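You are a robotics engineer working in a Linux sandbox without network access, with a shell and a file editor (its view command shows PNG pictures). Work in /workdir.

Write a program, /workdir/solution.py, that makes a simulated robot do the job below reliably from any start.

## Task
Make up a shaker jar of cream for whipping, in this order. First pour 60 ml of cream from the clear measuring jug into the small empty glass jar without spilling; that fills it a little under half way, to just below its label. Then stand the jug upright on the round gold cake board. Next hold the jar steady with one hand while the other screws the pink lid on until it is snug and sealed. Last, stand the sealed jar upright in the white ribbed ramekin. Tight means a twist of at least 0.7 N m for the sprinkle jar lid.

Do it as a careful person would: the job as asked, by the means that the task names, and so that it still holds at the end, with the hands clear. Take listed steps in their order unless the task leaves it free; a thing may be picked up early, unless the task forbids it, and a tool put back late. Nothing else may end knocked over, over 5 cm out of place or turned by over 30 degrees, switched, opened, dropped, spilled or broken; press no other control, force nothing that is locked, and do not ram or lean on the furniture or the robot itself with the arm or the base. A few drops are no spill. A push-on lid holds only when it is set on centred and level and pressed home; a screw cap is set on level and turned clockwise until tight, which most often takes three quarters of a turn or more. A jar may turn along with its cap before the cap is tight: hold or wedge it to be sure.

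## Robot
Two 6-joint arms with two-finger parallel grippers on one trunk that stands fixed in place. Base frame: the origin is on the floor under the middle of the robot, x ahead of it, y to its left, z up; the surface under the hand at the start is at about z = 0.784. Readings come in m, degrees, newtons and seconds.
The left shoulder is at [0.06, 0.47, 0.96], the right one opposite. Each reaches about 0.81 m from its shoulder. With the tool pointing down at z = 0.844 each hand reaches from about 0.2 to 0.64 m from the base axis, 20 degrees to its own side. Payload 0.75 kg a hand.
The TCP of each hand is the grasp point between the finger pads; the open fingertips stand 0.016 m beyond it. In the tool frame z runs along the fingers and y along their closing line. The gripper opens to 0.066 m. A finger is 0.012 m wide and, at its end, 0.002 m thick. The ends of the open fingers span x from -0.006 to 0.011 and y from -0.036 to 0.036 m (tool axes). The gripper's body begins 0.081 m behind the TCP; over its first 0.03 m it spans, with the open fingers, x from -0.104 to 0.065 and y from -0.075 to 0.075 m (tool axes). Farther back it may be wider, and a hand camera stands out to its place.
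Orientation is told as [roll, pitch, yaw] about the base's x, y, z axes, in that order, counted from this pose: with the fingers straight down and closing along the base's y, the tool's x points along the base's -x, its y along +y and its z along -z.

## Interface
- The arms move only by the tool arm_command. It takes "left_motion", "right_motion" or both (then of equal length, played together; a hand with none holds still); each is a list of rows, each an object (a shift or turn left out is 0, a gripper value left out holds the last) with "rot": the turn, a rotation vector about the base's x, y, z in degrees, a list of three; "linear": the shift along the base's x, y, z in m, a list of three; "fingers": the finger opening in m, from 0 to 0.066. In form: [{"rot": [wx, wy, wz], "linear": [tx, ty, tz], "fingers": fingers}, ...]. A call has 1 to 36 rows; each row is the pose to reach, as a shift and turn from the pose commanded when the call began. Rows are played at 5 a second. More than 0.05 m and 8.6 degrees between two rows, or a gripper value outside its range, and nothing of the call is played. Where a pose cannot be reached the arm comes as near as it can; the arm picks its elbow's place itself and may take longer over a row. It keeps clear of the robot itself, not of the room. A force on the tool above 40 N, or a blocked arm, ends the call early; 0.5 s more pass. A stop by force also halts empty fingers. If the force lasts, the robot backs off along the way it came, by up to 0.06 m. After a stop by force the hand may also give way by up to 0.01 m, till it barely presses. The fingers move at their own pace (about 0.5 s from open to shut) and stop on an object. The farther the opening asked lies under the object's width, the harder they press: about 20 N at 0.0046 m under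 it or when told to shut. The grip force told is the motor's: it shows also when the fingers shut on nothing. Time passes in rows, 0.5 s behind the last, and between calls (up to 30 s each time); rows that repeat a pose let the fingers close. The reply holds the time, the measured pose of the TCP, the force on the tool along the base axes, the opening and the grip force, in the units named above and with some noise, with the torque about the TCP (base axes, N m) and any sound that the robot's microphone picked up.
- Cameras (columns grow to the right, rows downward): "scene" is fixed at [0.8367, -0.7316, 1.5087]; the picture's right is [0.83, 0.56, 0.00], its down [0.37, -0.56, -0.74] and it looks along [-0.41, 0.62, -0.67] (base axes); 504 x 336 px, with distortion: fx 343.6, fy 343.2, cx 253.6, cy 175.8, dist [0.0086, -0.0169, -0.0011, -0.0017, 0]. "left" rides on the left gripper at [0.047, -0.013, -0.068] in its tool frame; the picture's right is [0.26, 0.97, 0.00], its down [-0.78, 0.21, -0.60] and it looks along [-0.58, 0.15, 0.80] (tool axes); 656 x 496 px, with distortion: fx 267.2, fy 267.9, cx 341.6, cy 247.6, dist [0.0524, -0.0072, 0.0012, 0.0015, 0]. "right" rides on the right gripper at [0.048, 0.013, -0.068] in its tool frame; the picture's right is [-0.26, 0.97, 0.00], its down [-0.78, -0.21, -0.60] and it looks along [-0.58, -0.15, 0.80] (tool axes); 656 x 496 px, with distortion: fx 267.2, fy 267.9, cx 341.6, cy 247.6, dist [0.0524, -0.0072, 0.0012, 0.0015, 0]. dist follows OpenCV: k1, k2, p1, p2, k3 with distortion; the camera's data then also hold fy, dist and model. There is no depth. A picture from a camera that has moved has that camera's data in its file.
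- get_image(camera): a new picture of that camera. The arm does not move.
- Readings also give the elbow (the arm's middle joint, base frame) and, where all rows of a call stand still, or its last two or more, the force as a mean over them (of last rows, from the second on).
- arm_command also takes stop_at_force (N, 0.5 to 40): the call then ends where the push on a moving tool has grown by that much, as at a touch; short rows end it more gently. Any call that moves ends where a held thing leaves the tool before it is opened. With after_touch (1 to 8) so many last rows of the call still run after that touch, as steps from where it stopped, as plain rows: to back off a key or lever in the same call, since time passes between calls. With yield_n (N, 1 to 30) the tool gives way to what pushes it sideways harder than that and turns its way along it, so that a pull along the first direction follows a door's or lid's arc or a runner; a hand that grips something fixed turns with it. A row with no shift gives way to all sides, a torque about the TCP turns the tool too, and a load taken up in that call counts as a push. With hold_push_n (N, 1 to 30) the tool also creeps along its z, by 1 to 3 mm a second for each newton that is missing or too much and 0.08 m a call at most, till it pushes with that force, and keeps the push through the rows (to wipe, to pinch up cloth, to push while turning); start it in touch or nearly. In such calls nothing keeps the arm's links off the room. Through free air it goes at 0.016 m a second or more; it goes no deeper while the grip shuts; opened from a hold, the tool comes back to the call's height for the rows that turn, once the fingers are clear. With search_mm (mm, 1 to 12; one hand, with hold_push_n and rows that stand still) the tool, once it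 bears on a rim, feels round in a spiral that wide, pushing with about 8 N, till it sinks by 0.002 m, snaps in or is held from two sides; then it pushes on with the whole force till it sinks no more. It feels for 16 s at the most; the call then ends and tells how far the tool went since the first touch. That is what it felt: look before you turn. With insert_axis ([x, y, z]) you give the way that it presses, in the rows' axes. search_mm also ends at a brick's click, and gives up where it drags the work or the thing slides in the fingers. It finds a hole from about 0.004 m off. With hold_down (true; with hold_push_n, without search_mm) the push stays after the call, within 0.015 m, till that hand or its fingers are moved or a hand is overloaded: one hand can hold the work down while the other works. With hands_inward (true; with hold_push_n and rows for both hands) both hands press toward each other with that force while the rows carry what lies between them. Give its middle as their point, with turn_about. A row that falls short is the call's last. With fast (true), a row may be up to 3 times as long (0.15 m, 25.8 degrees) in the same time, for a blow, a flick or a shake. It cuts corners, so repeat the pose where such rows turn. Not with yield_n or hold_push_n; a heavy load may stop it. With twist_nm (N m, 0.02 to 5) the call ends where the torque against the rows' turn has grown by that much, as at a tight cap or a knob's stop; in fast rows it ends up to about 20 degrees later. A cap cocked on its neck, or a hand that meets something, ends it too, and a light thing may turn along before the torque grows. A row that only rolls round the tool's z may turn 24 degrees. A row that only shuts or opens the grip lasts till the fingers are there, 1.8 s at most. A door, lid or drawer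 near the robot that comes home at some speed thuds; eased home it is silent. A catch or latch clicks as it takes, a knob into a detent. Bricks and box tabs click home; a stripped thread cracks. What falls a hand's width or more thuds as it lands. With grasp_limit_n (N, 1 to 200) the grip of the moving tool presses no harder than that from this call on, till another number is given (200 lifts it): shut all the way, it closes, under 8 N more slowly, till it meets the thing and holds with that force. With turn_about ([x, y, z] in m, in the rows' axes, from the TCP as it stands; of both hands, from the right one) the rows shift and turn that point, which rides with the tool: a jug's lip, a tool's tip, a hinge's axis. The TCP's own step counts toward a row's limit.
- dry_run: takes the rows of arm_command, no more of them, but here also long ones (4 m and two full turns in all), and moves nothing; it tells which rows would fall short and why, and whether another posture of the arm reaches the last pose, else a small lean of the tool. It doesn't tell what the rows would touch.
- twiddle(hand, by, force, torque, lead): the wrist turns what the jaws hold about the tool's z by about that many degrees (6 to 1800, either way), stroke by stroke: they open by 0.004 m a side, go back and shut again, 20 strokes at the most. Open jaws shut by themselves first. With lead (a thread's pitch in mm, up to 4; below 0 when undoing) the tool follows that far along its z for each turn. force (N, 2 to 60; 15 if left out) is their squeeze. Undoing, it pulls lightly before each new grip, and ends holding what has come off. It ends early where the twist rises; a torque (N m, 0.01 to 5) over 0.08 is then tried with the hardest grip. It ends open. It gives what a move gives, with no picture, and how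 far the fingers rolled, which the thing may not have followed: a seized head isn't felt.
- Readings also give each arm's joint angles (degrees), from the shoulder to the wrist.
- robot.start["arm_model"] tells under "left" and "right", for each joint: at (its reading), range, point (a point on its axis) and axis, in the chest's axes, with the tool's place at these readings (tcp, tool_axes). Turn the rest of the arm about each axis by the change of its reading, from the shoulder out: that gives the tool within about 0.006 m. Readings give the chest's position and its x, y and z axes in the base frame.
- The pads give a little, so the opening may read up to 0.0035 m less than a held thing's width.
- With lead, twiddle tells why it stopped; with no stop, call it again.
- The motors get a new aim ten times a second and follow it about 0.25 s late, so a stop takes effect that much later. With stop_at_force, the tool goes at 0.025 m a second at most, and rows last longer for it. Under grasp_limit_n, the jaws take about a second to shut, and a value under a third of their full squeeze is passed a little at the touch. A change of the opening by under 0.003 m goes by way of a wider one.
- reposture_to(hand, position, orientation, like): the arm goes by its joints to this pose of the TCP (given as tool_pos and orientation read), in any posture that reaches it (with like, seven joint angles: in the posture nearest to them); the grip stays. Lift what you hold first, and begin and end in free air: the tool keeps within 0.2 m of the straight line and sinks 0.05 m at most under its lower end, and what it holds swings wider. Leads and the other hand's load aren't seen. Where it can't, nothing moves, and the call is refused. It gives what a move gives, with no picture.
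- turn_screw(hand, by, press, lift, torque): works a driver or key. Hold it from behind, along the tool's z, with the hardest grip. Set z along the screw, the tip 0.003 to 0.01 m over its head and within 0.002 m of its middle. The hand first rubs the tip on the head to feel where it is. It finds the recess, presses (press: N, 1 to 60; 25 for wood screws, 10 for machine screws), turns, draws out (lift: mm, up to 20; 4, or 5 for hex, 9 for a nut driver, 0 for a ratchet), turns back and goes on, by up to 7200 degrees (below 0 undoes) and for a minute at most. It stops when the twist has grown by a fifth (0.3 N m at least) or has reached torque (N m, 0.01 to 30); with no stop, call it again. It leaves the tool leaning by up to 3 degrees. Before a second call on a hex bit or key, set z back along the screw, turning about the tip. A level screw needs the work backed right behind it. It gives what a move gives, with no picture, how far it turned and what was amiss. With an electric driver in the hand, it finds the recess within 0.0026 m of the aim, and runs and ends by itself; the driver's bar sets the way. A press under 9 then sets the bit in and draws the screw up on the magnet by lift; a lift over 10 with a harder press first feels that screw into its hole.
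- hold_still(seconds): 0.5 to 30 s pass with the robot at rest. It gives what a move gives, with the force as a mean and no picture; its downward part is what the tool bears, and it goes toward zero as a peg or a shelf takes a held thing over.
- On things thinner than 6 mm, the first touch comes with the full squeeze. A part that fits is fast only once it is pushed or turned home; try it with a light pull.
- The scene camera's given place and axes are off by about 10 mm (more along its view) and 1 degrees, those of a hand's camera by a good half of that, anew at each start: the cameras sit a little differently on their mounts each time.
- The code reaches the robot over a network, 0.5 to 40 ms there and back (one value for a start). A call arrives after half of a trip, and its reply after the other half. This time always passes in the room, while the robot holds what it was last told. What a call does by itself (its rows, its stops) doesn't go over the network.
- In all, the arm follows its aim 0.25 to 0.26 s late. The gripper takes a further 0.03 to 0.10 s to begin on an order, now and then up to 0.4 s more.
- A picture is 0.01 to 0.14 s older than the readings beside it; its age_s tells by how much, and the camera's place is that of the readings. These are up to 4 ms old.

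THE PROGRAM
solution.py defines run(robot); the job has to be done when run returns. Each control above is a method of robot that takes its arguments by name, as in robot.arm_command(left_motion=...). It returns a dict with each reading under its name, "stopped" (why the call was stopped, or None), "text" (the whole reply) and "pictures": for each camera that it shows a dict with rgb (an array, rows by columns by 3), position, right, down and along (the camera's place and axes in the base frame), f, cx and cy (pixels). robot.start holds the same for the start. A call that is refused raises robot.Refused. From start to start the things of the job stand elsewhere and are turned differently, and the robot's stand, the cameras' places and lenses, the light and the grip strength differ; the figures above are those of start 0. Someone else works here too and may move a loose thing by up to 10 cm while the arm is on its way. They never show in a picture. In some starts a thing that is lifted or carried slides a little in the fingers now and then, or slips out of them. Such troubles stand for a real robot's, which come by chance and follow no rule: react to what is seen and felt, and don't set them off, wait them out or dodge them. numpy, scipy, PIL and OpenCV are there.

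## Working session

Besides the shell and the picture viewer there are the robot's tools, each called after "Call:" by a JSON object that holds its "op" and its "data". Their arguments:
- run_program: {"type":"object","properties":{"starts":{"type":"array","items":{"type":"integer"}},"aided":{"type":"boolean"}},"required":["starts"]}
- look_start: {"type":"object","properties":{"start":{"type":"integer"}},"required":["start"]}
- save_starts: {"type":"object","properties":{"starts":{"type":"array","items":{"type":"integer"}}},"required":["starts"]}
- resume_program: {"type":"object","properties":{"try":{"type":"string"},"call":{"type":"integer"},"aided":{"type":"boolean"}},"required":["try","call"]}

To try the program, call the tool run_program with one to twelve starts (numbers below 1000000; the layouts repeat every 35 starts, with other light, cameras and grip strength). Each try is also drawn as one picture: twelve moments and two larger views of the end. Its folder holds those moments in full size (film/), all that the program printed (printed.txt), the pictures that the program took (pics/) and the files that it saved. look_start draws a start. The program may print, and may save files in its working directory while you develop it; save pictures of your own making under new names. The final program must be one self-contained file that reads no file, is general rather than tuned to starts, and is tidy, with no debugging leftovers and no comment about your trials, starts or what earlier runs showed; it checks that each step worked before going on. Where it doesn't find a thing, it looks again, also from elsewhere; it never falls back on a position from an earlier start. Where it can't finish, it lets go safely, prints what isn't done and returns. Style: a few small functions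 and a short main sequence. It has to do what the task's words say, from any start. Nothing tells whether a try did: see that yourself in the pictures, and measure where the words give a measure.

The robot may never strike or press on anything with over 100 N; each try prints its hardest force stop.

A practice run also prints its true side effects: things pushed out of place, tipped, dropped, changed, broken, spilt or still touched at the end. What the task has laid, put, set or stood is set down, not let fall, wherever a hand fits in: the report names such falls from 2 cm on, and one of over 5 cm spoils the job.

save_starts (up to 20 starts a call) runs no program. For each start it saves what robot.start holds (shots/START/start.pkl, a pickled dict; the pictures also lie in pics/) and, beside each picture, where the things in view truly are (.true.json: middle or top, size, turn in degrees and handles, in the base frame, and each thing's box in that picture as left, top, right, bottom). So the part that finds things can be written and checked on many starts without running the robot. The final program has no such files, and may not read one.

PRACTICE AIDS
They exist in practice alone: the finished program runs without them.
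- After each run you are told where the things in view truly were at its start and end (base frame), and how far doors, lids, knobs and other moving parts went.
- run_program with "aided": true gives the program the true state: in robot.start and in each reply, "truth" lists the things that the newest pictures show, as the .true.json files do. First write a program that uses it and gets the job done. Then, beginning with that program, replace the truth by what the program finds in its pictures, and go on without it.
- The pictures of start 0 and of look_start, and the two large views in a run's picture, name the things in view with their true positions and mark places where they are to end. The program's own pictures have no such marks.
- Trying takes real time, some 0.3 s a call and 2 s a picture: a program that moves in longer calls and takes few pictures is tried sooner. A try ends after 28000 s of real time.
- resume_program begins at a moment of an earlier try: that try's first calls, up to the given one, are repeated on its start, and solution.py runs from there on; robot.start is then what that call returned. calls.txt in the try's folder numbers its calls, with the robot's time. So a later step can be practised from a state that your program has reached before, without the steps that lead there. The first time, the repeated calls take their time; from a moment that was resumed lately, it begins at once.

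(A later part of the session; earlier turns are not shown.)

```bash
cd /workdir && cat src/i_pour.py src/j_screw.py
```

```text
# ---------------------------------------------------------------- pouring

LIP = np.array([-0.0705, 0, 0.145])
LEVELS, FILL_LEVEL = np.arange(JAR_FLOOR, 0.042, 0.00025), JAR_FLOOR + PORTION / JAR_AREA
READY_TILT, BRINK_TILT, LAST_TILT = 54, 61, 77


def pouring(jar, heading, tilt, extra=0.0):
    """The jug's pose when it is tilted toward the heading, with its lip nearing the jar's mouth as the tilt grows."""
    back = np.interp(tilt, (0, 45, BRINK_TILT), (0.045, 0.012, 0.001))
    height = np.interp(tilt, (0, 30, READY_TILT, BRINK_TILT), (0.172 + extra, 0.165 + 0.7 * extra, 0.155, 0.109))
    lip = shift(*place(jar)) @ turn('z', heading) @ shift(-back, 0, height)
    return lip @ turn('y', tilt) @ turn('z', 180) @ shift(*-LIP)


def level_lookouts(jar):
    """Tool poses that put the camera level with the cream in the filled jar."""
    distance, dip, yaw = np.array([*itertools.product((0.15, 0.18, 0.22), (30, 42, 18, 50), range(0, 360, 10))]).T
    return shift(*place(jar)) @ turn('z', yaw) @ shift(-distance, 0, 0.042) @ pointing(dip) @ shift(*-LENS_AT)


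def pour_plans(cell):
    """Ways to bring the jug to the jar, each with the left arm's postures for watching the jug and the level."""
    jar = cell.things['jar']
    ways = pouring(jar, np.arange(0, 360, 10)[:, None], np.array([0, 20, 40, READY_TILT, BRINK_TILT, LAST_TILT]))
    for plan in plans(cell, 'jug', [cell.right], HANDLE_GRIPS, ways[load_room(cell, 'jug', ways, ['jar']).min(1) > 0.01]):
        heading = bearing(-plan.goal[:2, 0])
        others = np.concatenate([swept(plan.arm, pouring(jar, heading, np.arange(0, 80, 11)) @ plan.grip, plan.bend),
                                 *balls_at(pouring(jar, heading, np.arange(0, 80, 11)), LOAD_BALLS['jug'])])
        ready = pouring(jar, heading, READY_TILT)
        points = np.array([place(jar) + 0.075 * UP, *moved(ready, np.array([(-0.05, 0, 0.05), (0, 0, 0)]))])
        screens = swept(plan.arm, ready @ plan.grip, plan.bend, bare=True)
        high = choose_lookout(cell.left, lookouts(points[:2].mean(0), (62, 50)), points, others, screens)
        low = choose_lookout(cell.left, level_lookouts(jar), moved(jar, circle(0.02, 0.02, 4)), others, screens)
        if high is not None and low is not None:
            yield plan, high, low


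def far_wall(cell, wait):
    """The colours on the jar's far wall, a row for each of the LEVELS, in a new picture that shows the jar in place."""
    view = cell.view(cell.left, wait)
    jar = confirm(cell, 'jar', view)
    sides = turn('z', bearing(jar - place(view.pose)) + np.linspace(-60, 60, 41))
    wall = jar + place(sides @ shift(0.024)) + LEVELS[:, None, None] * UP
    return cv2.blur(np.nan_to_num(sample(view.colour, view.project(wall))), (5, 1))


def cream_level(wall, before, old_level):
    """The height up to which the wall looks unlike it did before, when the cream stood at the old level."""
    change = np.min([np.abs((wall - np.roll(before, rows, 0)) / (0.2, 0.035, 0.05)).max(2) for rows in range(-6, 7)], 0)
    return LEVELS[np.argmax(np.cumsum(np.maximum(ramp(change, 0.4, 1).mean(1), LEVELS <= old_level) - 0.55))]


def jug_tilt(arm):
    return np.degrees(np.arccos(min(arm.model.tool(arm.aim)[2, :3] @ arm.grip[2, :3], 1)))


def tilt_jug(arm, pose_at, tilt, step=1.5):
    first = jug_tilt(arm)
    arm.trace(pose_at(np.linspace(first, tilt, int(abs(tilt - first) / step) + 2)[1:]) @ arm.grip)


def fill(cell, pose_at):
    """Tilt the jug on, the slower the fuller the jar, and tilt it back in time."""
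    arm = cell.right
    before = far_wall(cell, 0.5), cell.level
    try:
        while cell.level < FILL_LEVEL - 0.002 and (tilt := jug_tilt(arm)) < LAST_TILT - 5:
            step = 3.5 if tilt < BRINK_TILT - 1 else 0.5 if cell.level < 0.012 else 0.35 if cell.level < 0.027 else 0.15
            tilt_jug(arm, pose_at, tilt + step, step=0.8)
            cell.level = cream_level(far_wall(cell, 0), *before)
    finally:
        tilt_jug(arm, pose_at, min(jug_tilt(arm), BRINK_TILT), step=4)
        cell.call('hold_still', seconds=2)
    cell.level = cream_level(far_wall(cell, 0.5), *before)


def arrange(cell):
    """See that the jug, the lid and the jar stand where the hands can work with them."""
    make_room(cell, 'jug', HANDLE_GRIPS + HANDLE_TOP_GRIPS,
              lambda: max(take_room(cell.right, 'jug', HANDLE_GRIPS[0], -1)[1][0], room_of(pour_plans(cell))))
    bring_lid_in_reach(cell)
    make_room(cell, 'jar', JAR_GRIPS, lambda: (room := lid_room(cell)) and min(room, room_of(pour_plans(cell))))


def pour_cream(cell):
    arm, eye = cell.right, cell.left
    if not (arm.load == 'jug' and abs(arm.grip[2, 2]) < 0.5 and any(pour_plans(cell))):
        arrange(cell)
    plan, high, low = best(pour_plans(cell), 'pour')
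    pose_at = partial(pouring, cell.things['jar'], bearing(-plan.goal[:2, 0]))

    def check():
        view = cell.view(eye)
        confirm(cell, 'jar', view)
        if not inspect(arm, [view]):
            raise Trouble('the jug has shifted in the hand')

    if not arm.load:
        pick_up(cell, plan, eye)
    travel(eye, high)
    confirm(cell, 'jar', cell.view(eye))
    carry(plan)
    check()
    try:
        tilt_jug(arm, pose_at, READY_TILT)
        arm.settle()
        check()
        come_down(eye, low, 'jar', eye)
        fill(cell, pose_at)
    except Trouble:
        pose_at = partial(pose_at, extra=0.08)  # the jar may be anywhere below
        raise
    finally:
        if arm.grips('jug'):
            tilt_jug(arm, pose_at, 0)


def park_jug(cell):
    stand(cell, 'jug', HANDLE_GRIPS + HANDLE_TOP_GRIPS, 'board')


# ---------------------------------------------------------------- screwing the lid on

HOLD_GRIP = shift(z=0.058) @ pointing(11) @ shift(z=-0.003)
STROKE_START, STROKE, LEAST_TURN = 18, 80, 200
LID_HOVER, LID_SEAT = 0.112, 0.0835
SNUG, TIGHT = 0.25, 0.7


def holds(cell, name):
    """Sides from which the right hand can hold the jar while the left turns its lid, each with its room to spare."""
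    sides = on_table(cell.spot(name), np.arange(15, 110, 7.5))
    strokes = sides[:, None] @ shift(z=LID_HOVER) @ turn('z', STROKE_START - STROKE * np.arange(3) / 2)
    room = np.minimum(rate(cell.right, (sides @ HOLD_GRIP)[:, None] @ STAND_OFF, -1, cell.posts([name])),
                      rate(cell.left, strokes @ LID_GRIPS[0], 1, cell.posts([name]), swung=False))
    return [(sides[i], room[i]) for i in np.argsort(-room) if room[i] > ENOUGH]


def lid_plans(cell):
    """Ways to bring the lid over the jar, each with the side from which the jar is held."""
    for side, room in holds(cell, 'jar'):
        holder = swept(cell.right, side @ HOLD_GRIP, -1) - (0, 0, 0, 0.024)
        goal = side @ shift(z=LID_HOVER) @ turn('z', [[STROKE_START]])
        for plan in itertools.islice(plans(cell, 'lid', [cell.left], LID_GRIPS[:1], goal, holder), 1):
            yield plan._replace(room=min(room, plan.room)), side


def lid_room(cell):
    with cell.supposing('jug', on_table(cell.spot('board'), -45)):
        return room_of(lid_plans(cell))


def bring_lid_in_reach(cell):
    """See that the lid lies where the left hand can take it while the right one holds the jar at some place."""
    def suits(pose):
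        with cell.supposing('jar', pose):
            return lid_room(cell) > 0.007

    def room():
        take = take_room(cell.left, 'lid', LID_GRIPS[0], 1)[1].max()
        return take if take > ENOUGH and any(map(suits, resting_poses(cell, 'jar', 0.015))) else 0

    make_room(cell, 'lid', LID_GRIPS, room)


def lower(arm, depth):
    """Lower the hand by the shoulder alone, so that the other joints' friction cannot push it aside."""
    angle = np.degrees(depth / length((place(arm.pose) - SHOULDER[arm.side])[:2]))
    arm.follow(arm.q + np.outer(np.linspace(0, angle, 6)[1:], SHOULDER_DOWN), learn=False)


def centred(cell, name, side):
    """The side, moved to where the left hand's camera shows the jar."""
    pose = locate(cell, name, [cell.view(cell.left)])
    if pose is None or length(place(pose) - place(side)) > 0.03:
        raise Trouble('the jar is not where it was')
    cell.things[name] = on_table(place(pose), bearing(side[:2, 0]))
    return cell.things[name]


def set_lid_on(cell):
    """Take hold of the jar and set the lid on its neck. Returns the side from which the jar is held."""
    bring_lid_in_reach(cell)
    make_room(cell, 'jar', JAR_GRIPS, lambda: room_of(lid_plans(cell)))
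    plan, side = best(lid_plans(cell), 'put the lid on')
    arm, holder = cell.arms
    grasp(holder, 'jar', side @ HOLD_GRIP @ STAND_OFF, -1, arm)
    side = centred(cell, 'jar', side)
    pick_up(cell, plan, arm)
    carry(plan)
    inspect(arm, [cell.view(arm)])
    arm.glide(lifted(side, 0.101) @ turn('z', STROKE_START) @ arm.grip, step=0.004)
    arm.settle(0.0007)
    lower(arm, 0.102 - LID_SEAT)
    del cell.things['jar'], cell.things['lid']
    cell.things['shaker'], arm.load, cell.turned = side, None, 0
    return side


def twist(cell):
    """Turn the lid clockwise by a stroke, bearing lightly on it. Returns True if it got snug."""
    arm, first = cell.left, cell.left.q[5]
    stopped = arm.play([arm.command + 1.3 * SHOULDER_DOWN + STROKE * CLOCKWISE], twist_nm=SNUG)
    cell.turned += arm.q[5] - first
    return stopped and cell.turned > LEAST_TURN


def renew_hold(cell, side):
    """Take the jar afresh with the right hand, for under a hard twist it creeps along the fingers."""
    cell.left.set_fingers(0.06)
    cell.right.set_fingers(OPEN)
    side = centred(cell, 'shaker', side)
    cell.right.glide(side @ HOLD_GRIP, step=0.003)
    cell.right.set_fingers(0)
    return side


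def tighten(cell, side):
    """Bear on the snug lid and turn it in small steps till it takes well over the twist asked for. Returns the most it took."""
    arm, most = cell.left, 0
    for _ in range(4):
        if most < 1.2 * TIGHT:
            side = renew_hold(cell, side)
            regrip(arm, side)
            arm.play([arm.command + 2.5 * SHOULDER_DOWN])
            for _ in range(7):
                if most < 1.2 * TIGHT:
                    arm.play([arm.command + 4 * CLOCKWISE])
                    most = max(most, arm.reading('wrist_torque')[2])
            arm.play([arm.command - 2.5 * SHOULDER_DOWN - 2 * CLOCKWISE])
    return most


def stroke_start(side):
    return lifted(side, LID_SEAT - 0.001) @ turn('z', STROKE_START) @ LID_GRIPS[0]


def regrip(arm, side):
    arm.set_fingers(0.06)
    arm.glide(stroke_start(side), swing=6)
    arm.settle()
    arm.set_fingers(0)
    if not arm.grips('lid'):
        raise Trouble('the fingers missed the lid')


def screw_lid(cell):
    arm, holder = cell.arms
    if 'lid' in cell.things:
        side = set_lid_on(cell)
    else:
        side, _ = best(iter(holds(cell, 'shaker')), 'hold the jar')
        grasp(holder, 'shaker', side @ HOLD_GRIP @ STAND_OFF, -1, arm)
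        grasp(arm, 'shaker', shift(z=np.array([0.028, 0.02, 0])) @ stroke_start(side), 1, arm)
    for _ in range(10):
        regrip(arm, side)
        if twist(cell):
            break
    else:
        raise Trouble('the lid does not take on the thread')
    if tighten(cell, side) < TIGHT:
        raise Trouble('the lid does not get tight')
    cell.sealed = True


def seat_jar(cell):
    stand(cell, 'shaker', SHAKER_GRIPS, 'ramekin')
```

```bash
cd /workdir && cat src/c_find.py src/d_calib.py; cat dbg.py; cat dg.sh tg.sh sh.py d.py fake.py ed.py
```

```text
def ramp(value, low, high):
    return np.clip((value - low) / (high - low), 0, 1)


def gold(light, red, yellow):
    return np.minimum(ramp(yellow, 0.12, 0.2), ramp(red, -0.02, 0.02))


def pink(light, red, yellow):
    return np.minimum(ramp(red, 0.03, 0.16), ramp(-yellow, -0.03, 0.01))


def rosy(light, red, yellow):
    return ramp(red - np.maximum(yellow, 0), -0.04, 0.14)


def creamy(light, red, yellow):
    return np.minimum(ramp(yellow - np.maximum(red, 0), 0.015, 0.05), ramp(-red, -0.08, -0.05)) * ramp(light, 0.5, 0.7)


def chalky(light, red, yellow):
    return np.where((np.abs(red) > 0.06) | (yellow > 0.1), 0.5, ramp(light, 0.62, 1.02))


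def brightness(light, red, yellow):
    return light


def redness(light, red, yellow):
    return red


def yellowness(light, red, yellow):
    return yellow


def pale_yellowness(light, red, yellow):
    return 0.1 * light + np.minimum(yellow, np.maximum(0.3 - yellow, 0))


class Kind:
    """What a round thing looks like.

    It shows its tint in the band of radii mark, at the given height, and not in the bands blank.
    Its outline is that of the circles (radius, height), and the value of edge falls by step or more across it.
    """

    def __init__(self, tint, height, mark, blank, match, circles, edge, step, size, thin=False):
        self.tint, self.height, self.mark, self.blank, self.match = tint, height, mark, blank, match
        self.points = np.concatenate([circle(*c) for c in circles])
        self.edge, self.step, self.thin = edge, step, thin
        self.radius, self.top = size


KINDS = {
    'board': Kind(gold, 0.002, (0.06, 0.08), [(0.089, 0.098)], 0.55,
                  [(0.0842, 0.002)], yellowness, 0.06, (0.085, 0.003)),
    'lid': Kind(pink, 0.008, (0, 0.019), [(0.027, 0.034)], 0.6,
                [(0.0218, 0), (0.0216, 0.0135)], redness, 0.04, (0.022, 0.015)),
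    'jug': Kind(creamy, 0.016, (0, 0.046), [(0.058, 0.068)], 0.5,
                [(0.0485, 0.003), (0.0503, 0.030)], pale_yellowness, 0.015, (0.061, 0.146)),
    'jar': Kind(rosy, 0.0755, (0.0188, 0.022), [(0.008, 0.014), (0.027, 0.031)], 0.33,
                [(0.0204, 0.0755)], redness, 0.03, (0.026, 0.094), thin=True),
    'shaker': Kind(pink, 0.088, (0, 0.019), [(0.029, 0.036)], 0.55,
                   [(0.0214, 0.0748), (0.0216, 0.095)], redness, 0.04, (0.026, 0.098)),
    'ramekin': Kind(chalky, 0.046, (0.041, 0.046), [(0.018, 0.036)], 0.4,
                    [(0.0431, 0.0455)], brightness, 0.03, (0.045, 0.046), thin=True),
}


def from_above(views, height, centre, span, step):
    """A grid of places round centre, and each view's colours at them at that height."""
    ticks = [middle + np.arange(-half, half, step) for middle, half in zip(centre, np.broadcast_to(span, 2))]
    grid = np.dstack(np.meshgrid(*ticks, [TABLE + height]))
    layers = []
    for view in views:
        pixels = view.project(grid)
        layers.append(np.where(sample(view.hidden, pixels)[..., None] == 0, sample(view.colour, pixels), np.nan))
    return grid[..., :2], np.array(layers)


def search(views, name, near=(0.48, -0.03), span=(0.35, 0.42)):
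    """The place on the table, within span of near, that looks most like the thing; None if none does."""
    kind = KINDS[name]
    step, rim = min(0.003, (kind.mark[1] - kind.mark[0]) / 2), kind.blank[-1][1] + 0.01
    grid, layers = from_above(views, kind.height, near, np.add(span, rim), step)
    tint = kind.tint(*np.moveaxis(layers, -1, 0))
    total, seen = np.nansum(tint, 0).astype(np.float32), np.isfinite(tint).sum(0).astype(np.float32)
    ticks = np.arange(-int(rim / step), int(rim / step) + 1) * step
    radius = np.hypot(*np.meshgrid(ticks, ticks))

    def band_mean(band):
        kernel = ((radius >= band[0]) & (radius <= band[1])).astype(np.float32)
        kernel /= kernel.sum()
        return cv2.filter2D(total, -1, kernel) / np.maximum(cv2.filter2D(seen, -1, kernel), 0.55 + 0.15 * len(views))

    match = band_mean(kind.mark) - np.max([band_mean(band) for band in kind.blank], 0)
    match[(np.abs(grid - near) > span).any(-1)] = 0
    best = np.unravel_index(match.argmax(), match.shape)
    return grid[best] if match[best] > kind.match else None


def outline(view, kind, pose, reach, points=None):
    """Points of the thing's outline, where the picture shows each within reach pixels, and the normals there."""
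    points = kind.points if points is None else points
    pixels = view.project(moved(pose, points))
    order = cv2.convexHull(pixels.astype(np.float32), returnPoints=False)[:, 0]
    pixels = pixels[order]
    normals = (np.roll(pixels, -1, 0) - np.roll(pixels, 1, 0))[:, ::-1] * (1, -1)
    normals *= np.sign(np.sum((pixels - pixels.mean(0)) * normals)) / (length(normals)[:, None] + 1e-9)
    apart = max(4, int(4 * 0.0045 * view.scale(place(pose) + kind.height * UP))) if kind.thin else 4
    offsets = np.arange(-4 * reach - apart, 4 * reach + apart + 1) / 4
    profile = kind.edge(*cv2.split(sample(view.colour, pixels[:, None] + normals[:, None] * offsets[:, None])))
    inside, middle, outside = profile[:, :-2 * apart], profile[:, apart:-apart], profile[:, 2 * apart:]
    strength = np.nan_to_num(middle - (inside + outside) / 2 if kind.thin else inside - outside, nan=-1)
    strength = cv2.blur(strength, (apart // 2 * 2 - 1, 1))
    found = pixels + normals * offsets[apart + strength.argmax(1), None]
    good = (strength.max(1) > kind.step) & (sample(view.hidden, found[None])[0] == 0)
    lens = place(np.linalg.inv(pose) @ view.pose)
    if kind.thin and lens[2] < kind.height:
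        good &= points[order, :2] @ lens[:2] > kind.radius**2
    return points[order][good], found[good], normals[good]


def tempered(miss):
    """A miss, in units of its noise, that counts for little more once it is plainly too large."""
    return miss / (1 + miss**2) ** 0.35


def fit_outline(views, name, guesses, pivot, spread, shape=None, share=0.11):
    """The thing's pose as refined from the best of the guesses; None unless well over that share of its outline fits.

    It may turn about and shift along the axes of the pose pivot by about spread.
    If its outline depends on its pose, shape gives the points for a pose.
    """
    def refine(guess):
        def posed(x):
            return pivot @ nudge(*np.split(x * spread, 2)) @ np.linalg.inv(pivot) @ guess

        def misses(x):
            return np.concatenate([np.sum((view.project(moved(posed(x), points)) - pixels) * normals, 1)
                                   for view, (points, pixels, normals) in zip(views, edges)])

        x = np.zeros(6)
        for slack, noise in ((0.008, 4), (0.005, 2.5), (0.003, 1.5), (0.002, 1)):
            points = shape(posed(x)) if shape else KINDS[name].points
            edges = [outline(view, KINDS[name], posed(x), int(slack * view.scale(place(guess))) + 2, points) for view in views]
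            x = least_squares(lambda x: np.r_[tempered(misses(x) / noise), 2 * x / noise], x, ftol=1e-4).x
        return np.sum(np.abs(misses(x)) < 1.5), posed(x)

    counts, poses = zip(*map(refine, np.reshape(guesses, (-1, 4, 4))))
    chosen = np.argmax(np.array(counts) > 0.93 * max(counts))
    fit_outline.last = [int(count) for count in counts], place(poses[chosen]) - place(np.reshape(guesses, (-1, 4, 4))[0])
    return poses[chosen] if counts[chosen] > 10 + share * 90 * len(views) else None


CREAM, PORTION = 205e-6, 60e-6
JAR_FLOOR, JAR_AREA = 0.003, np.pi * 0.0242**2
JUG_FLOOR, JUG_BRIM = circle(0.0485, 0.003), circle(0.058, 0.145)


def cream_points(volume, pose):
    """The corners of that volume of cream in a jug with that pose, in the jug's axes."""
    rise, out = np.meshgrid(np.arange(0.5, 60) / 60, np.sqrt(np.arange(0.5, 12) / 12))
    wall = JUG_FLOOR + rise[..., None, None] * (JUG_BRIM - JUG_FLOOR)
    heights = (wall * np.stack([out, out, np.ones_like(out)], -1)[:, :, None]) @ pose[2, :3]
    shares = np.pi * length(wall[..., :2])**2 * 0.142 / heights.size
    level = brentq(lambda z: np.sum(shares * ramp(z - heights, -0.0012, 0.0012)) - volume, -0.2, 0.2)
    wet = (level - JUG_FLOOR @ pose[2, :3]) / np.maximum((JUG_BRIM - JUG_FLOOR) @ pose[2, :3], 1e-3)
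    return np.r_[JUG_FLOOR[wet > 0], (JUG_FLOOR + np.minimum(wet, 1)[:, None] * (JUG_BRIM - JUG_FLOOR))[wet > 0]]


HANDLE_LINE = np.array([(0.066, 0.132), (0.072, 0.132), (0.078, 0.1315), (0.084, 0.130), (0.090, 0.126), (0.094, 0.120)]
                       + [(0.0928 + 0.032 * height, height) for height in np.arange(0.112, 0.03, -0.007)])


def handle_match(view, poses):
    """For each pose of the jug, how well the picture shows both edges of its handle there."""
    spine = np.insert(HANDLE_LINE, 1, 0, 1)
    along = np.gradient(spine, axis=0)
    along /= length(along)[:, None]
    middle = view.project(moved(poses, spine))
    run, wide, thick = (view.project(moved(poses, spine + offset)) - middle
                        for offset in (0.005 * along, (0, 0.011, 0), 0.005 * np.cross(along, (0, 1, 0))))
    normal = run[..., ::-1] * (1, -1) / (length(run)[..., None] + 1e-9)
    half = np.hypot(np.sum(wide * normal, -1), np.sum(thick * normal, -1))[..., None]
    shade = np.where(view.hidden > 0, np.nan, view.colour @ np.float32((1, 1, 0)))
    steps = [sample(shade, middle + way * normal * (half + 1.2)) - sample(shade, middle + way * normal * (half - 1.2))
             for way in (1, -1)]
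    steps = np.clip(np.nan_to_num(steps), -0.02, 0.04)
    return (steps.min(0) + steps.mean(0)).mean(1) / 0.08


def table_map(views, spots):
    """Places on the table that are well clear of its edges, and posts (x, y, radius, top) for all else on it."""
    step = 0.005
    grid, layers = from_above(views, 0.025, (0.52, 0.05), (0.4, 0.6), step)
    plain = (layers[..., 0] > 0.75) & (np.abs(layers[..., 1:]).max(-1) < 0.025)
    bare = (plain.sum(0) > 0.3 * np.isfinite(layers[..., 0]).sum(0)).astype(np.uint8)
    _, labels, sizes, _ = cv2.connectedComponentsWithStats(cv2.morphologyEx(bare, cv2.MORPH_OPEN, np.ones((5, 5))))
    top = (labels == 1 + sizes[1:, cv2.CC_STAT_AREA].argmax()).astype(np.uint8)
    table = cv2.fillConvexPoly(np.zeros_like(top), cv2.convexHull(cv2.findNonZero(top)), 1)
    taken = (1 - top) & (np.abs(grid - (0.52, 0.02)) < (0.28, 0.48)).all(-1)
    for name, spot in spots.items():
        taken[length(grid - spot) < KINDS[name].radius + 0.012] = 0
    taken = cv2.morphologyEx(taken, cv2.MORPH_OPEN, np.ones((5, 5)))
    depth, posts = step * cv2.distanceTransform(taken, cv2.DIST_L2, 5), []
    while depth.max() > 1.5 * step:
        distance = length(grid - (middle := grid.reshape(-1, 2)[depth.argmax()]))
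        bulky = taken[distance < 0.08].sum() * step**2 > 0.003
        posts.append([*middle, depth.max() + step, 0.09 if bulky else 0.06])
        depth[distance <= depth.max() + step] = 0
    inner = cv2.erode(table, np.ones((21, 21)), borderValue=0) > 0
    return grid[::6, ::6][inner[::6, ::6]], np.reshape(posts, (-1, 4))


# ---------------------------------------------------------------- calibration

class Model:
    """How an arm differs from its readings: camera turn and shift, joint offsets and shoulder shift."""

    SPREAD = np.r_[[0.25] * 3, [0.005] * 3, [0.4] * 3, [2.0] * 3, 0.003, 0.002, 0.002]

    def __init__(self, side):
        self.side, self.errors = side, np.zeros(15)

    def limbs(self, q):
        return [shift(*self.errors[12:]) @ pose for pose in limbs(self.side, q + self.errors[6:12])]

    def tool(self, q):
        return self.limbs(q)[2]

    def joints(self, pose, bend):
        return inverse(self.side, shift(*-self.errors[12:]) @ pose, bend) - self.errors[6:12]

    def camera(self, q, told):
        mount = np.linalg.inv(forward(self.side, q)) @ told
        return self.tool(q) @ shift(*self.errors[3:6]) @ mount @ nudge(self.errors[:3], (0, 0, 0))


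def fit_models(views, spots, sightings, noise):
    """Adjust the arm models and the things' places to sightings (view index, name, points, pixels, normals).

    Returns each thing's mean miss in pixels.
    """
    names = sorted({sighting[1] for sighting in sightings})
    models = list({view.arm.model: None for view in views})
    counts = [len(sighting[2]) for sighting in sightings]
    shot = np.repeat([sighting[0] for sighting in sightings], counts)
    thing = np.repeat([names.index(sighting[1]) for sighting in sightings], counts)
    points, pixels, normals = (np.concatenate(column) for column in list(zip(*sightings))[2:])
    owner = np.array([models.index(view.arm.model) for view in views])
    q, told = np.array([view.q for view in views]), np.array([view.told for view in views])
    lens = np.array([view.lens for view in views])[shot].T[..., None]
    poses = told.copy()

    def misses(x):
        for i, model in enumerate(models):
            model.errors = x[15 * i:15 * i + 15] * Model.SPREAD
            poses[owner == i] = model.camera(q[owner == i], told[owner == i])
        feet = np.insert(x[15 * len(models):].reshape(-1, 2), 2, TABLE, 1)
        shown = project(lens, poses[shot], (points + feet[thing])[:, None])[:, 0]
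        miss = np.sum((shown - pixels) * normals, 1) / noise
        return np.r_[tempered(miss), x[:15 * len(models)]]

    guess = np.concatenate([model.errors / Model.SPREAD for model in models] + [spots[name] for name in names])
    x = least_squares(misses, guess, x_scale='jac', ftol=1e-4, max_nfev=15).x
    miss = np.abs(misses(x)[:len(thing)]) * noise
    spots.update(zip(names, x[15 * len(models):].reshape(-1, 2)))
    for view, pose in zip(views, poses):
        view.pose = pose
    return {name: miss[thing == i].mean() for i, name in enumerate(names)}


def calibrate(views, spots):
    """Find the arms' errors from many views: first by the things' middles, then by their outlines."""
    for span, noise in ((0.11, 5.0), (0.03, 3.0)):
        middles = []
        for (i, view), name in itertools.product(enumerate(views), ('board', 'lid', 'jug')):
            spot = search([view], name, spots[name], span)
            if spot is not None:
                middle = np.tile(KINDS[name].height * UP, (2, 1))
                middles.append((i, name, middle, view.project(moved(on_table(spot), middle)), np.eye(2)))
        fit_models(views, spots, middles, noise)
    spots['jar'] = search(views, 'jar')
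    for reach, noise in ((5, 2.0), (3, 1.0), (2, 0.7)):
        edges = [(i, name, *outline(view, KINDS[name], on_table(spots[name]), reach))
                 for i, view in enumerate(views) for name in ('board', 'lid', 'jug', 'jar') if spots[name] is not None]
        miss = fit_models(views, spots, edges, noise)
    return miss


import sys, pickle, time, traceback, os
np.set_printoptions(suppress=True, linewidth=250, precision=1)
_N = {'measuring jug': 'jug', 'sprinkle jar': 'jar', 'sprinkle jar lid': 'lid', 'cake board': 'board', 'ramekin': 'ramekin', 'candle cup': 'cup'}
_S = dict(n=0, truth={}, views=[], cell=None, t0=time.time())
_O = open('o.txt', 'w', buffering=1)
def _p(*a): print(*a, file=_O)
def _stack():
    return '>'.join( f.name for f in traceback.extract_stack() if f.filename == _stack.__code__.co_filename and not f.name.startswith(('_', '<')) and f.name not in ('run', 'call', 'play', 'follow', 'trace', 'attempt'))
def _truth(r):
    out = []
    for t in r.get('truth') or []:
        n = _N.get(t['name'])
        if n:
            v = (*t['centre'], t['yaw'], t['tilt'])
            if _S['truth'].get(n) != v: out.append(f"{n}({v[0]*1000:.0f},{v[1]*1000:.0f},{v[2]*1000-784:.0f} y{v[3]:.0f} t{v[4]})")
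            _S['truth'][n] = v
    return ' '.join(out)
_C = {'jug': (0.0147, 0, 0.0725), 'jar': (0, 0, .0465), 'shaker': (0, 0, .0465), 'lid': (0, 0, .0075), 'board': (0, 0, 0), 'ramekin': (0, 0, .023)}
def _bel(n, pose):
    c = place(pose @ shift(*_C[n])) * 1000
    return f"~{n}({c[0]:.1f},{c[1]:.1f},{c[2]-784:.1f} y{bearing(pose[:2,0]):.1f} t{np.degrees(np.arccos(min(1,pose[2,2]))):.1f})"
class _R:
    def __init__(s, r): s.r = r; s.start = r.start; s.Refused = r.Refused
    def __getattr__(s, name):
        def _f(**k):
            _S['n'] += 1
            r = getattr(s.r, name)(**k)
            h = k.get('hand') or k.get('camera') or ('left' if 'left_motion' in k else 'right' if 'right_motion' in k else '')
            extra = [x for x in r['text'].split('\n') if x and not x.startswith(('left_', 'right_', 'chest', 'clock', 'stops so')) and 'joints allow' not in x and name != 'get_image']
            m = ''; c = _S['cell']
            if h in ('left', 'right') and name != 'get_image':
                c.reply = r; a = getattr(c, h)
                m = f"rows {len(k.get(h+'_motion',[]))} p {place(a.pose)*1000-[0,0,784]} q6 {a.q[5]:.0f} gap {a.gap*1000:.1f} {r[h+'_grip_force']:.0f}N tz {r[h+'_wrist_torque'][2]:.2f} " + (_bel(a.load, a.load_pose) if a.load else '')
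            tr = _truth(r)
            if name != 'hold_still' or tr or r.get('stopped'): _p(_S['n'], r.get('clock'), h[:1], _stack(), m, tr, r.get('stopped') or '', ' | '.join(extra)[:200])
            return r
        return _f
_ci = Cell.__init__
def _init(s, robot):
    _S['cell'] = s; _ci(s, robot)
    if os.path.exists('/workdir/tmp/resume.txt') and robot.start['clock'] > 0:
        f = open('/workdir/tmp/resume.txt').read().strip(); d, arms, n = pickle.load(open(f, 'rb')); vars(s).update(d); _S['n'] = n
        for a, (v, e) in zip(s.arms, arms): vars(a).update(v); a.model.errors = e
Cell.__init__ = _init
def _save(tag):
    c = _S['cell']
    pickle.dump(({k: v for k, v in vars(c).items() if k not in ('robot', 'reply', 'arms', 'left', 'right')}, [({k: v for k, v in vars(a).items() if k not in ('cell', 'model')}, a.model.errors) for a in c.arms], _S['n']), open(f"state_{_S['n']}_{tag}.pkl", 'wb'))
_cv = Cell.view
def _view(s, arm=None, *a, **k):
    v = _cv(s, arm, *a, **k)
    _S['views'].append(dict(n=_S['n'], cam=arm.side if arm else 'scene', tag=_stack(), pose=v.pose, q=v.q, things=dict(s.things), truth=dict(_S['truth']), clock=s.reply['clock'], cream=CREAM - JAR_AREA * (s.level - JAR_FLOOR),
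                            arms={a.side: dict(pose=a.pose, load=a.load, grip=a.grip, errors=a.model.errors, gap=a.gap) for a in s.arms}))
    return v
Cell.view = _view
def _wrap(name, before=None, after=None):
    f = globals().get(name)
    if f is None: return
    def _g(*a, **k):
        if before and before(*a, **k) == 'skip': return
        r = f(*a, **k)
        if after: after(r, *a, **k)
        return r
    _g.__doc__ = f.__doc__; globals()[name] = _g
def _desc(p):
    g = [f'{k[:-6]}{i}' for k, v in list(globals().items()) if k.endswith('_GRIPS') for i, x in enumerate(v) if x is p.grip]
    return f"   PLAN {p.name} {p.arm.side} {p.bend:+.0f} {g} {place(p.start)[:2]*1000}->{place(p.goal)[:2]*1000} turn {wrap(bearing(p.goal[:2,0])-bearing(p.start[:2,0])):.0f} h{p.height*1000:.0f} r{p.room*1000:.0f}"
_wrap('calibrate', after=lambda r, *a: _p('   CALIB', {k: round(float(v), 2) for k, v in r.items()}, *[(x.model.errors / Model.SPREAD) for x in _S['cell'].arms]))
_wrap('take_stock', after=lambda r, c, *a: _p('   STOCK', *[_bel(n, p) for n, p in c.things.items()], '\n   TRUE', *[f"{n}({v[0]*1000:.0f},{v[1]*1000:.0f},{v[2]*1000-784:.0f} y{v[3]:.0f} t{v[4]})" for n, v in _S['truth'].items()]))
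_wrap('fit_outline', after=lambda r, v, n, pose, *a, **k: _p('   FIT', n, fit_outline.last[0], fit_outline.last[1] * 1e3, _bel(n, r) if r is not None else 'NONE'))
_wrap('pick_up', before=lambda c, p, *a: _p(_desc(p)))
_wrap('carry', before=lambda p, *a: _p(_desc(p)))
_wrap('cream_level', after=lambda r, *a: _p(f'   LEVEL {r*1000:.1f}'))
_fo = Arm.follow; _S['follow'] = []
def _follow(s, path, *a, **k):
    d = dict(side=s.side, q0=s.q, path=np.array(path), sag=s.sag.copy(), fr=s.friction.copy(), load=s.load, tag=_stack()); r = _fo(s, path, *a, **k); d.update(q=s.q, n=_S['n']); _S['follow'].append(d); return r
Arm.follow = _follow
_STEPS = ['look_around', 'pour_cream', 'park_jug', 'screw_lid', 'seat_jar']
def _step(name):
    def _b(*a):
        if _S.get('skip') and _S['skip'] != name: return 'skip'
        _S['skip'] = None; _p('STEP', name, f"real {time.time()-_S['t0']:.0f}s"); _save(name)
    _wrap(name, before=_b)
for _x in _STEPS: _step(_x)
STEPS = tuple(s._replace(do=globals()[s.do.__name__]) for s in STEPS)
_ti = Trouble.__init__
Trouble.__init__ = lambda s, *a: (_ti(s, *a), _p('TROUBLE', *a, '@', _stack()))[0]
_run = run
def run(robot):
    if robot.start['clock'] > 0: _S['skip'] = open('/workdir/tmp/resume.txt').read().strip()[:-4].split('state_')[1].split('_', 1)[1]
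    _p(_truth(robot.start))
    try: _run(_R(robot))
    except Exception: _p(traceback.format_exc()[-900:]); print(traceback.format_exc()[-200:])
    _p('END', _S['n'], f"real {time.time()-_S['t0']:.0f}s", _S['truth'])
    pickle.dump(_S['follow'], open('follow.pkl', 'wb'))
    pickle.dump(_S['views'], open('views.pkl', 'wb'))
def _rg(r, arm, side):
    t = _S['truth']; _S['rg'] = _S.get('rg', 0) + 1
    if 'lid' in t:
        rel = t['jar'][3] - t['lid'][3]; _S.setdefault('rel0', rel); _p(f"   X regrip rel {(rel - _S['rel0'] + 20) % 360 - 20:.0f}", (np.subtract(t['lid'][:3], t['jar'][:3]) * 1000).round(), t['lid'][4], t['jar'][4])
_wrap('regrip', after=_rg)
_wrap('tighten', after=lambda r, *a: (_p('   X tight', r), _rg(0, 0, 0)))
if 0: _wrap('in_sight', after=lambda r, *a: len(r) == 1 and r[0] < .7 and _p('   BLIND', _stack(), *[f'low {((b := all_balls(x))[:, 2] - b[:, 3]).min() * 1e3 - 784:.0f} tcp {place(x.pose)[2] * 1e3 - 784:.0f} dip {np.degrees(np.arcsin(-x.pose[2, 2])):.0f}' for x in _S['cell'].arms[:1]], r, [int(sees(a[1], p)[0]) for p in a[2]], (place(np.linalg.inv(a[1][0]) @ shift(*a[2].mean(0))) - LENS_AT) * 1e3))
for r in runs/$1_*; do echo "== ${r#*start} $(grep -m1 'regrip>set_fingers.* [1-9][0-9]N' $r/o.txt | grep -oE '[0-9]+N') $(grep -E '   X' $r/o.txt | awk '/tight/{printf "TIGHT %s ", $3; next} {printf "%s/%s ", $4, $(NF-1)}') LEV $(grep LEVEL $r/o.txt | tail -4 | awk '{printf "%s ", $2}') n$(grep -c LEVEL $r/o.txt)"; grep -E "^TROUBLE [^r]" $r/o.txt | cut -c9-200 | uniq -c | head -4; done
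grep -E "tighten|twist" $1/o.txt | grep -v -E "glide|settle|renew" | awk '/regrip/{ if ($0 !~ / 0N/) {match($0,/gap [0-9.]+ [0-9]+N/); printf "\n  [%s] ", substr($0,RSTART+4,RLENGTH-4)}; next} /twist/{match($0,/tz [-0-9.]+/); printf "T%s ", substr($0,RSTART+3,RLENGTH-3); next} {match($0,/tz [-0-9.]+/); t=substr($0,RSTART+3,RLENGTH-3); j=""; l=""; if (match($0,/ jar\([^)]*\)/)) {split(substr($0,RSTART,RLENGTH-1),a," "); j=substr(a[2],2) a[3]}; if (match($0,/ lid\([^)]*\)/)) {split(substr($0,RSTART,RLENGTH-1),a," "); l=substr(a[2],2)}; printf "%d/%s/%s ", t*100,j,l}'; echo
import sys,re,glob
k=sys.argv[1]; f=sorted(glob.glob(f'/workdir/runs/*{k}'))[-1]+'/o.txt'; a=int(sys.argv[2]) if len(sys.argv)>2 else 0; b=int(sys.argv[3]) if len(sys.argv)>3 else 9999; n=0
for l in open(f):
    m=re.match(r'(\d+) ',l)
    if m: n=int(m[1])
    if a<=n<=b and not re.search(r'view\s*$',l) and (len(sys.argv)>4 or not re.search(r'travel>\w+ .* tz \S+\s*$',l)):
        l=re.sub(r'(\w+>)+(\w+>\w+)',r'\2',l); l=l.replace('np.int64',''); l=re.sub(r' +',' ',l).replace('rows ','r'); print(l.rstrip()[:230])
import sys; sys.path.insert(0,'/workdir')
import build
from main import *
import main, pickle, json, time, glob
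np.set_printoptions(suppress=True,linewidth=220,precision=3)
NAMES={'measuring jug':'jug','sprinkle jar':'jar','sprinkle jar lid':'lid','cake board':'board','ramekin':'ramekin','candle cup':'cup'}
def tr(things):
    o={}
    for t in things:
        if t['name'] in NAMES:
            c=np.array(t['centre'][:2])
            if t['name']=='measuring jug': y=np.radians(t['yaw']); c=c-.0147*np.array([np.cos(y),np.sin(y)]); o['yaw']=t['yaw']
            o[NAMES[t['name']]]=c
    return o
def truth(s): return tr([t for c in ('left','right','scene') for t in json.load(open(f'/workdir/shots/{s}/pics/000_{c}.true.json'))['things']])
def start(s): return pickle.load(open(f'/workdir/shots/{s}/start.pkl','rb'))
def false(F,k=3):
    F=np.nan_to_num(F); L,a,b=F[...,0],F[...,1]*k,F[...,2]*k; g=L-(a-b)/3
    return np.clip(np.dstack([g-b,g,g+a])*170,0,255).astype(np.uint8)
def tile(ims,cols,out='/workdir/tmp/a.png',sc=1):
    H=max(i.shape[0] for i in ims);W=max(i.shape[1] for i in ims); M=np.zeros((-(-len(ims)//cols)*H,cols*W,3),np.uint8)
    for k,i in enumerate(ims): r,c=divmod(k,cols); M[r*H:r*H+i.shape[0],c*W:c*W+i.shape[1]]=i
    cv2.imwrite(out,M if sc==1 else cv2.resize(M,None,fx=sc,fy=sc,interpolation=cv2.INTER_AREA if sc<1 else cv2.INTER_CUBIC))
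def readq(h,r):
    qr=np.delete(r[h+'_joint angles'],2)*JOINT_SIGNS[h]; o=r[h+'_orientation']
    q=inverse(h,shift(*r[h+'_tool_pos'])@turn('z',o[2])@turn('y',o[1])@turn('x',o[0])@pointing(90),np.sign(qr[4]))
    return q if np.abs(q-qr).max()<.3 else qr
class FA:
    def __init__(s,h): s.model=Model(h); s.side=h
def mkviews(log):
    A={h:FA(h) for h in('left','right')}; V=[]
    for h,q,r,g in log: A[h].q=readq(h,r); V.append(View(g['pictures'][h],A[h]))
    return A,V
def rundir(k): return sorted(glob.glob(f'/workdir/runs/*{k}'))[-1] if not str(k)[:3].isdigit() or '_' in str(k) else sorted(glob.glob(f'/workdir/runs/{k}*'))[-1]
def recs(k):
    R=pickle.load(open(rundir(k)+'/views.pkl','rb'))
    F=sorted(glob.glob(rundir(k)+'/pics/*.png'),key=lambda f:int(f.split('/')[-1].split('_')[0]))[-len(R):]
    for r,f in zip(R,F): r['file']=f[:-4]; assert f.endswith(r['cam']+'.png')
    return R
def pic(r):
    p=json.load(open(r['file']+'.json')); p['rgb']=cv2.imread(r['file']+'.png')[...,::-1]; return p
def vw(r,arm=None):
    if r['cam']=='scene': return View(pic(r))
    a=arm or FA(r['cam']); a.q=r['q']
    if not arm: a.model.errors=r['arms'][r['cam']]['errors']
    return View(pic(r),a)
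def crop(v,point,half,size=400,k=1.2,upright=True):
    c,u=v.project(np.array([point,point+.01*UP])); S=size/2/(v.scale(point)*half)
    a=np.arctan2(*(u-c)[::-1])+np.pi/2 if upright else 0; R=S*np.array([[np.cos(a),np.sin(a)],[-np.sin(a),np.cos(a)]]); M=np.c_[R,size/2-R@c]
    im=cv2.warpAffine(false(v.colour,k),M,(size,size),flags=cv2.INTER_CUBIC)
    def dots(px,col=(0,0,255)):
        for x in np.reshape(px,(-1,2)): cv2.circle(im,tuple((M@[*x,1]).round().astype(int)),1,col,-1)
    return im,dots
from d import *
class Fake:
    class Refused(Exception): pass
    def __init__(s):
        s.q={h:PARKED.copy() for h in('left','right')}; s.gap={h:.066 for h in s.q}; s.start=s.rep()
    def rep(s):
        r={'stopped':None,'text':''}
        for h,q in s.q.items():
            p=forward(h,q); r[h+'_tool_pos']=place(p); r[h+'_orientation']=Rotation.from_matrix((p@pointing(90))[:3,:3]).as_euler('xyz',degrees=True)
            r[h+'_joint angles']=np.insert(q*JOINT_SIGNS[h],2,0); r[h+'_finger_gap']=s.gap[h]
        return r
def fakecell(s,rng=None):
    t=truth(s); c=Cell(Fake()); ap=[x for cam in('left','right','scene') for x in json.load(open(f'/workdir/shots/{s}/pics/000_{cam}.true.json'))['things'] if 'apron' in x['name'] ]
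    rad={'board':.085,'ramekin':.045,'jug':.075,'jar':.026,'lid':.022,'cup':.022}
    if 'cup' not in t: t['cup']=(t['board']+t['ramekin'])/2+(.08,.03)
    if rng is not None:
        n=rng.choice(['jug','jar','lid','ramekin','board'])
        for k in range(100):
            a=rng.uniform(0,6.3); p=t[n]+rng.uniform(.03,.1)*np.array([np.cos(a),np.sin(a)])
            if p[0]>.2+rad[n] and all(length(p-t[m])>rad[n]+rad[m]+.02 for m in rad if m!=n): t[n]=p; break
        t['yaw']=rng.uniform(-180,180)
    for n in ['board','ramekin','jug','jar','lid']: c.things[n]=on_table(t[n],t['yaw'] if n=='jug' else 0)
    c.clutter=np.array([(*t['cup'],.027,.06)]+[(*a['centre'][:2],.15,.1) for a in ap[:1]])
    c.free_spots=np.array([(x,y) for x in np.arange(.255,.8,.03) for y in np.arange(-.42,.4,.03)]); c.calibrated=True
    return c
def load_state(run,tag='pour_cream'):
    c=Cell(Fake()); d,arms,n=pickle.load(open(sorted(glob.glob(rundir(run)+f'/state_*{tag}*.pkl'),key=lambda f:int(f.split('state_')[1].split('_')[0]))[-1],'rb')); vars(c).update(d)
    for a,(v,e) in zip(c.arms,arms): vars(a).update(v); a.model.errors=e; c.robot.q[a.side]=a.aim
    c.reply=c.robot.rep(); return c
import glob
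def rep(a,b):
    hits=[f for f in glob.glob('/workdir/src/*.py')+['/workdir/dbg.py'] if a in open(f).read()]
    assert len(hits)==1 and open(hits[0]).read().count(a)==1,(hits,a)
    s=open(hits[0]).read(); open(hits[0],'w').write(s.replace(a,b))
def fn(name,new):
    """replace top-level or method def"""
    import re
    hits=[]
    for f in glob.glob('/workdir/src/*.py'):
        s=open(f).read()
        for m in re.finditer(r'^( *)def '+name+r'\(.*\n(?:(?:\1 .*\n|\n)*\1 .*\n)',s,re.M): hits.append((f,s,m))
    assert len(hits)==1,(name,len(hits))
    f,s,m=hits[0]; new=new.strip('\n')
    open(f,'w').write(s[:m.start()]+new+'\n'+s[m.end():] if new else s[:m.start()]+s[m.end():].lstrip('\n'))
```

```bash
cd /workdir && ls runs | tail -12; bash dg.sh 030 | cut -c1-220 | head -120
```

```text
028_start27
029_start0
029_start11
029_start27
030_start12
030_start13
030_start18
030_start19
030_start25
030_start30
030_start4
030_start7
== 12   LEV  n0
      1 the jar is not where it was @ pour_cream>arrange>make_room>transfer>pick_up>grasp>come_down>confirm
     13 no view of the jar @ pour_cream>arrange>make_room>transfer>pick_up>grasp>watch
== 13 22N 0/1 79/0 159/0 238/0 316/0 324/1 326/1 326/0 333/0 333/0 332/0 TIGHT 0.73 333/1  LEV 32.3 32.8 33.8 35.5  n27
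      2 the fingers missed the lid @ screw_lid>tighten>regrip
== 18 23N 0/2 80/2 160/1 239/1 260/0  LEV 33.3 33.5 35.3 35.0  n22
      1 no way to pour @ pour_cream>best
      1 the jar is not where it was @ pour_cream>come_down>confirm
      2 the fingers missed the lid @ screw_lid>tighten>regrip
      1 out of reach @ clear_hands>park>travel>swing
== 19 26N 0/1 79/0 158/0 237/0 259/0 270/0 270/0 270/0 TIGHT 0.82 270/0  LEV 30.8 32.5 34.8 35.5  n20
== 25 26N 0/0 80/0 158/0 238/0 258/0 TIGHT 0.9 270/1  LEV 27.5 29.5 35.3 34.8  n26
      2 the jar is not where it was @ pour_cream>fill>far_wall>confirm
      1 the jar is not where it was @ pour_cream>come_down>confirm
      1 the jar is not where it was @ pour_cream>fill>far_wall>confirm
      1 the jar is not where it was @ pour_cream>come_down>confirm
== 30 23N 0/2 80/1 159/1 240/1 257/0 270/0 TIGHT 0.84 271/0  LEV 29.0 31.5 34.3 35.3  n22
== 4 33N 0/0 78/1 157/1 237/1 257/0 263/0 TIGHT 0.85 270/0  LEV 26.5 28.5 34.0 33.0  n21
      1 stopped in row 4 (right hand): the force on the tool passed its limit at 47 N (the readings are from after the stop); the commanded pose is now the measured one @ pour_cream>arrange>make_room>
      4 the fingers missed the jug @ pour_cream>arrange>make_room>transfer>pick_up>grasp
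== 7 23N 0/29 77/23 160/4 240/0 319/0 38/1 118/0 137/0 150/0 150/0 150/1 TIGHT 0.83 150/0  LEV 31.3 33.3 34.3 34.5  n22
      1 the jar is not where it was @ pour_cream>come_down>confirm
```

```bash
cd /workdir && grep -n "TROUBLE\|^STEP" runs/030_start18/o.txt | head -30 | cut -c1-160; n=$(grep -B3 -m1 "missed the lid" runs/030_start18/o.txt | grep -oE '^[0-9]+' | tail -1); python sh.py 030_start18 $((n-22)) $((n+3)) v | cut -c1-200
```

```text
2:STEP look_around real 0s
60:STEP pour_cream real 129s
117:STEP look_around real 242s
139:TROUBLE no way to pour @ pour_cream>best
140:STEP look_around real 286s
162:STEP pour_cream real 331s
212:STEP look_around real 440s
287:STEP look_around real 633s
366:TROUBLE the jar is not where it was @ pour_cream>come_down>confirm
371:STEP look_around real 927s
391:STEP pour_cream real 991s
517:STEP park_jug real 1390s
538:STEP look_around real 1442s
560:STEP screw_lid real 1483s
674:TROUBLE the fingers missed the lid @ screw_lid>tighten>regrip
683:STEP look_around real 1742s
705:STEP screw_lid real 1785s
782:TROUBLE the fingers missed the lid @ screw_lid>tighten>regrip
786:TROUBLE out of reach @ clear_hands>park>travel>swing
793:STEP look_around real 1917s
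815:STEP screw_lid real 1954s
816:TROUBLE no way to hold the jar @ screw_lid>best
817:STEP look_around real 1954s
840:STEP screw_lid real 2008s
841:TROUBLE no way to hold the jar @ screw_lid>best
842:STEP look_around real 2008s
864:STEP screw_lid real 2052s
865:TROUBLE no way to hold the jar @ screw_lid>best
866:STEP look_around real 2052s
888:STEP screw_lid real 2096s
533 738.9 l regrip>settle r4 p [361.5 -14.2 102.7] q6 -128 gap 59.7 0N tz -0.01 jar(361,-6,48 y-22 t1) lid(361,-7,92 y-48 t1)
534 740.2 l regrip>settle r4 p [361.3 -13.6 99.7] q6 -128 gap 59.7 0N tz -0.01
535 741.5 l regrip>settle r4 p [360.2 -13.9 100.6] q6 -128 gap 59.7 0N tz 0.04
536 742.6 l regrip>set_fingers r2 p [360.2 -13.9 100.6] q6 -128 gap 42.6 24N tz 0.03
 X regrip rel 160 [ 0. -1. 44.] 1 1
537 745.1 l screw_lid>twist r10 p [360.8 -13.4 99.6] q6 -49 gap 42.6 23N tz 0.17 jar(362,-7,48 y-22 t1) lid(362,-8,91 y-127 t1)
538 746.2 l regrip>set_fingers r2 p [360.7 -14.1 98.3] q6 -48 gap 59.7 0N tz 0.01
539 750.2 l regrip>glide r17 p [360.8 -13.3 95.7] q6 -128 gap 59.7 0N tz 0.02 jar(361,-7,48 y-22 t1) lid(361,-7,91 y-127 t1)
540 751.6 l regrip>settle r4 p [360.4 -13.7 100.6] q6 -128 gap 59.7 0N tz 0.01
541 753.2 l regrip>set_fingers r2 p [360.6 -13.5 100.7] q6 -128 gap 42.6 23N tz 0.01 jar(361,-6,48 y-22 t1)
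 X regrip rel 239 [ 0. -1. 43.] 1 1
542 754.6 l screw_lid>twist r10 p [359.9 -13.3 100.7] q6 -107 gap 42.6 23N tz -0.60 lid(361,-7,91 y-148 t1) stopped in row 4 (left hand): the torque grew by the amount asked; the commanded pose is now
543 755.7 l renew_hold>set_fingers r2 p [359.9 -13.3 100.6] q6 -109 gap 60.4 0N tz -0.02
544 756.8 r renew_hold>set_fingers r2 p [359. -15. 61.1] q6 -7 gap 65.7 0N tz -0.06 jar(361,-5,46 y-22 t0) lid(361,-5,89 y-148 t0)
 FIT shaker [47] [ 1.3 -3.7 0. ] ~shaker(361.9,-11.9,46.5 y0.0 t0.0)
547 759.2 r renew_hold>glide r4 p [361.9 -17.8 55.3] q6 -7 gap 65.7 0N tz -0.10
548 760.3 r renew_hold>set_fingers r2 p [361.1 -17.3 55.4] q6 -7 gap 49.8 23N tz -0.02 jar(364,-8,46 y-23 t1) lid(364,-8,89 y-149 t1)
549 761.2 l regrip>set_fingers r2 p [360.2 -13.6 100.9] q6 -109 gap 60.4 0N tz -0.02
550 763.1 l regrip>glide r7 p [365.2 -14.1 115.5] q6 -130 gap 60.4 0N tz -0.06 jar(363,-8,46 y-23 t1)
551 764.4 l regrip>settle r4 p [364.6 -14.1 115.1] q6 -130 gap 60.4 0N tz 0.00
552 765.9 l regrip>settle r4 p [364. -13.9 115.3] q6 -130 gap 60.4 0N tz 0.05
553 767.2 l regrip>settle r4 p [364.8 -13.9 114.3] q6 -130 gap 60.4 0N tz -0.05
554 768.7 l regrip>settle r4 p [365.8 -14.2 116.7] q6 -130 gap 60.4 0N tz -0.02
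555 769.8 l regrip>set_fingers r2 p [365.6 -14.8 116.8] q6 -130 gap 0.0 18N tz 0.03 lid(364,-9,89 y-149 t1)
TROUBLE the fingers missed the lid @ tighten>regrip
556 771.1 l let_go>set_fingers r2 p [365.7 -15.3 116.7] q6 -130 gap 65.7 0N tz 0.03 jar(363,-8,47 y-23 t1)
557 773.2 l clear_hands>let_go r8 p [367.4 -16. 189.8] q6 -132 gap 65.7 0N tz -0.07
558 775.3 l travel>swing r8 p [364.1 -9.3 296. ] q6 -133 gap 65.7 0N tz -0.01
```

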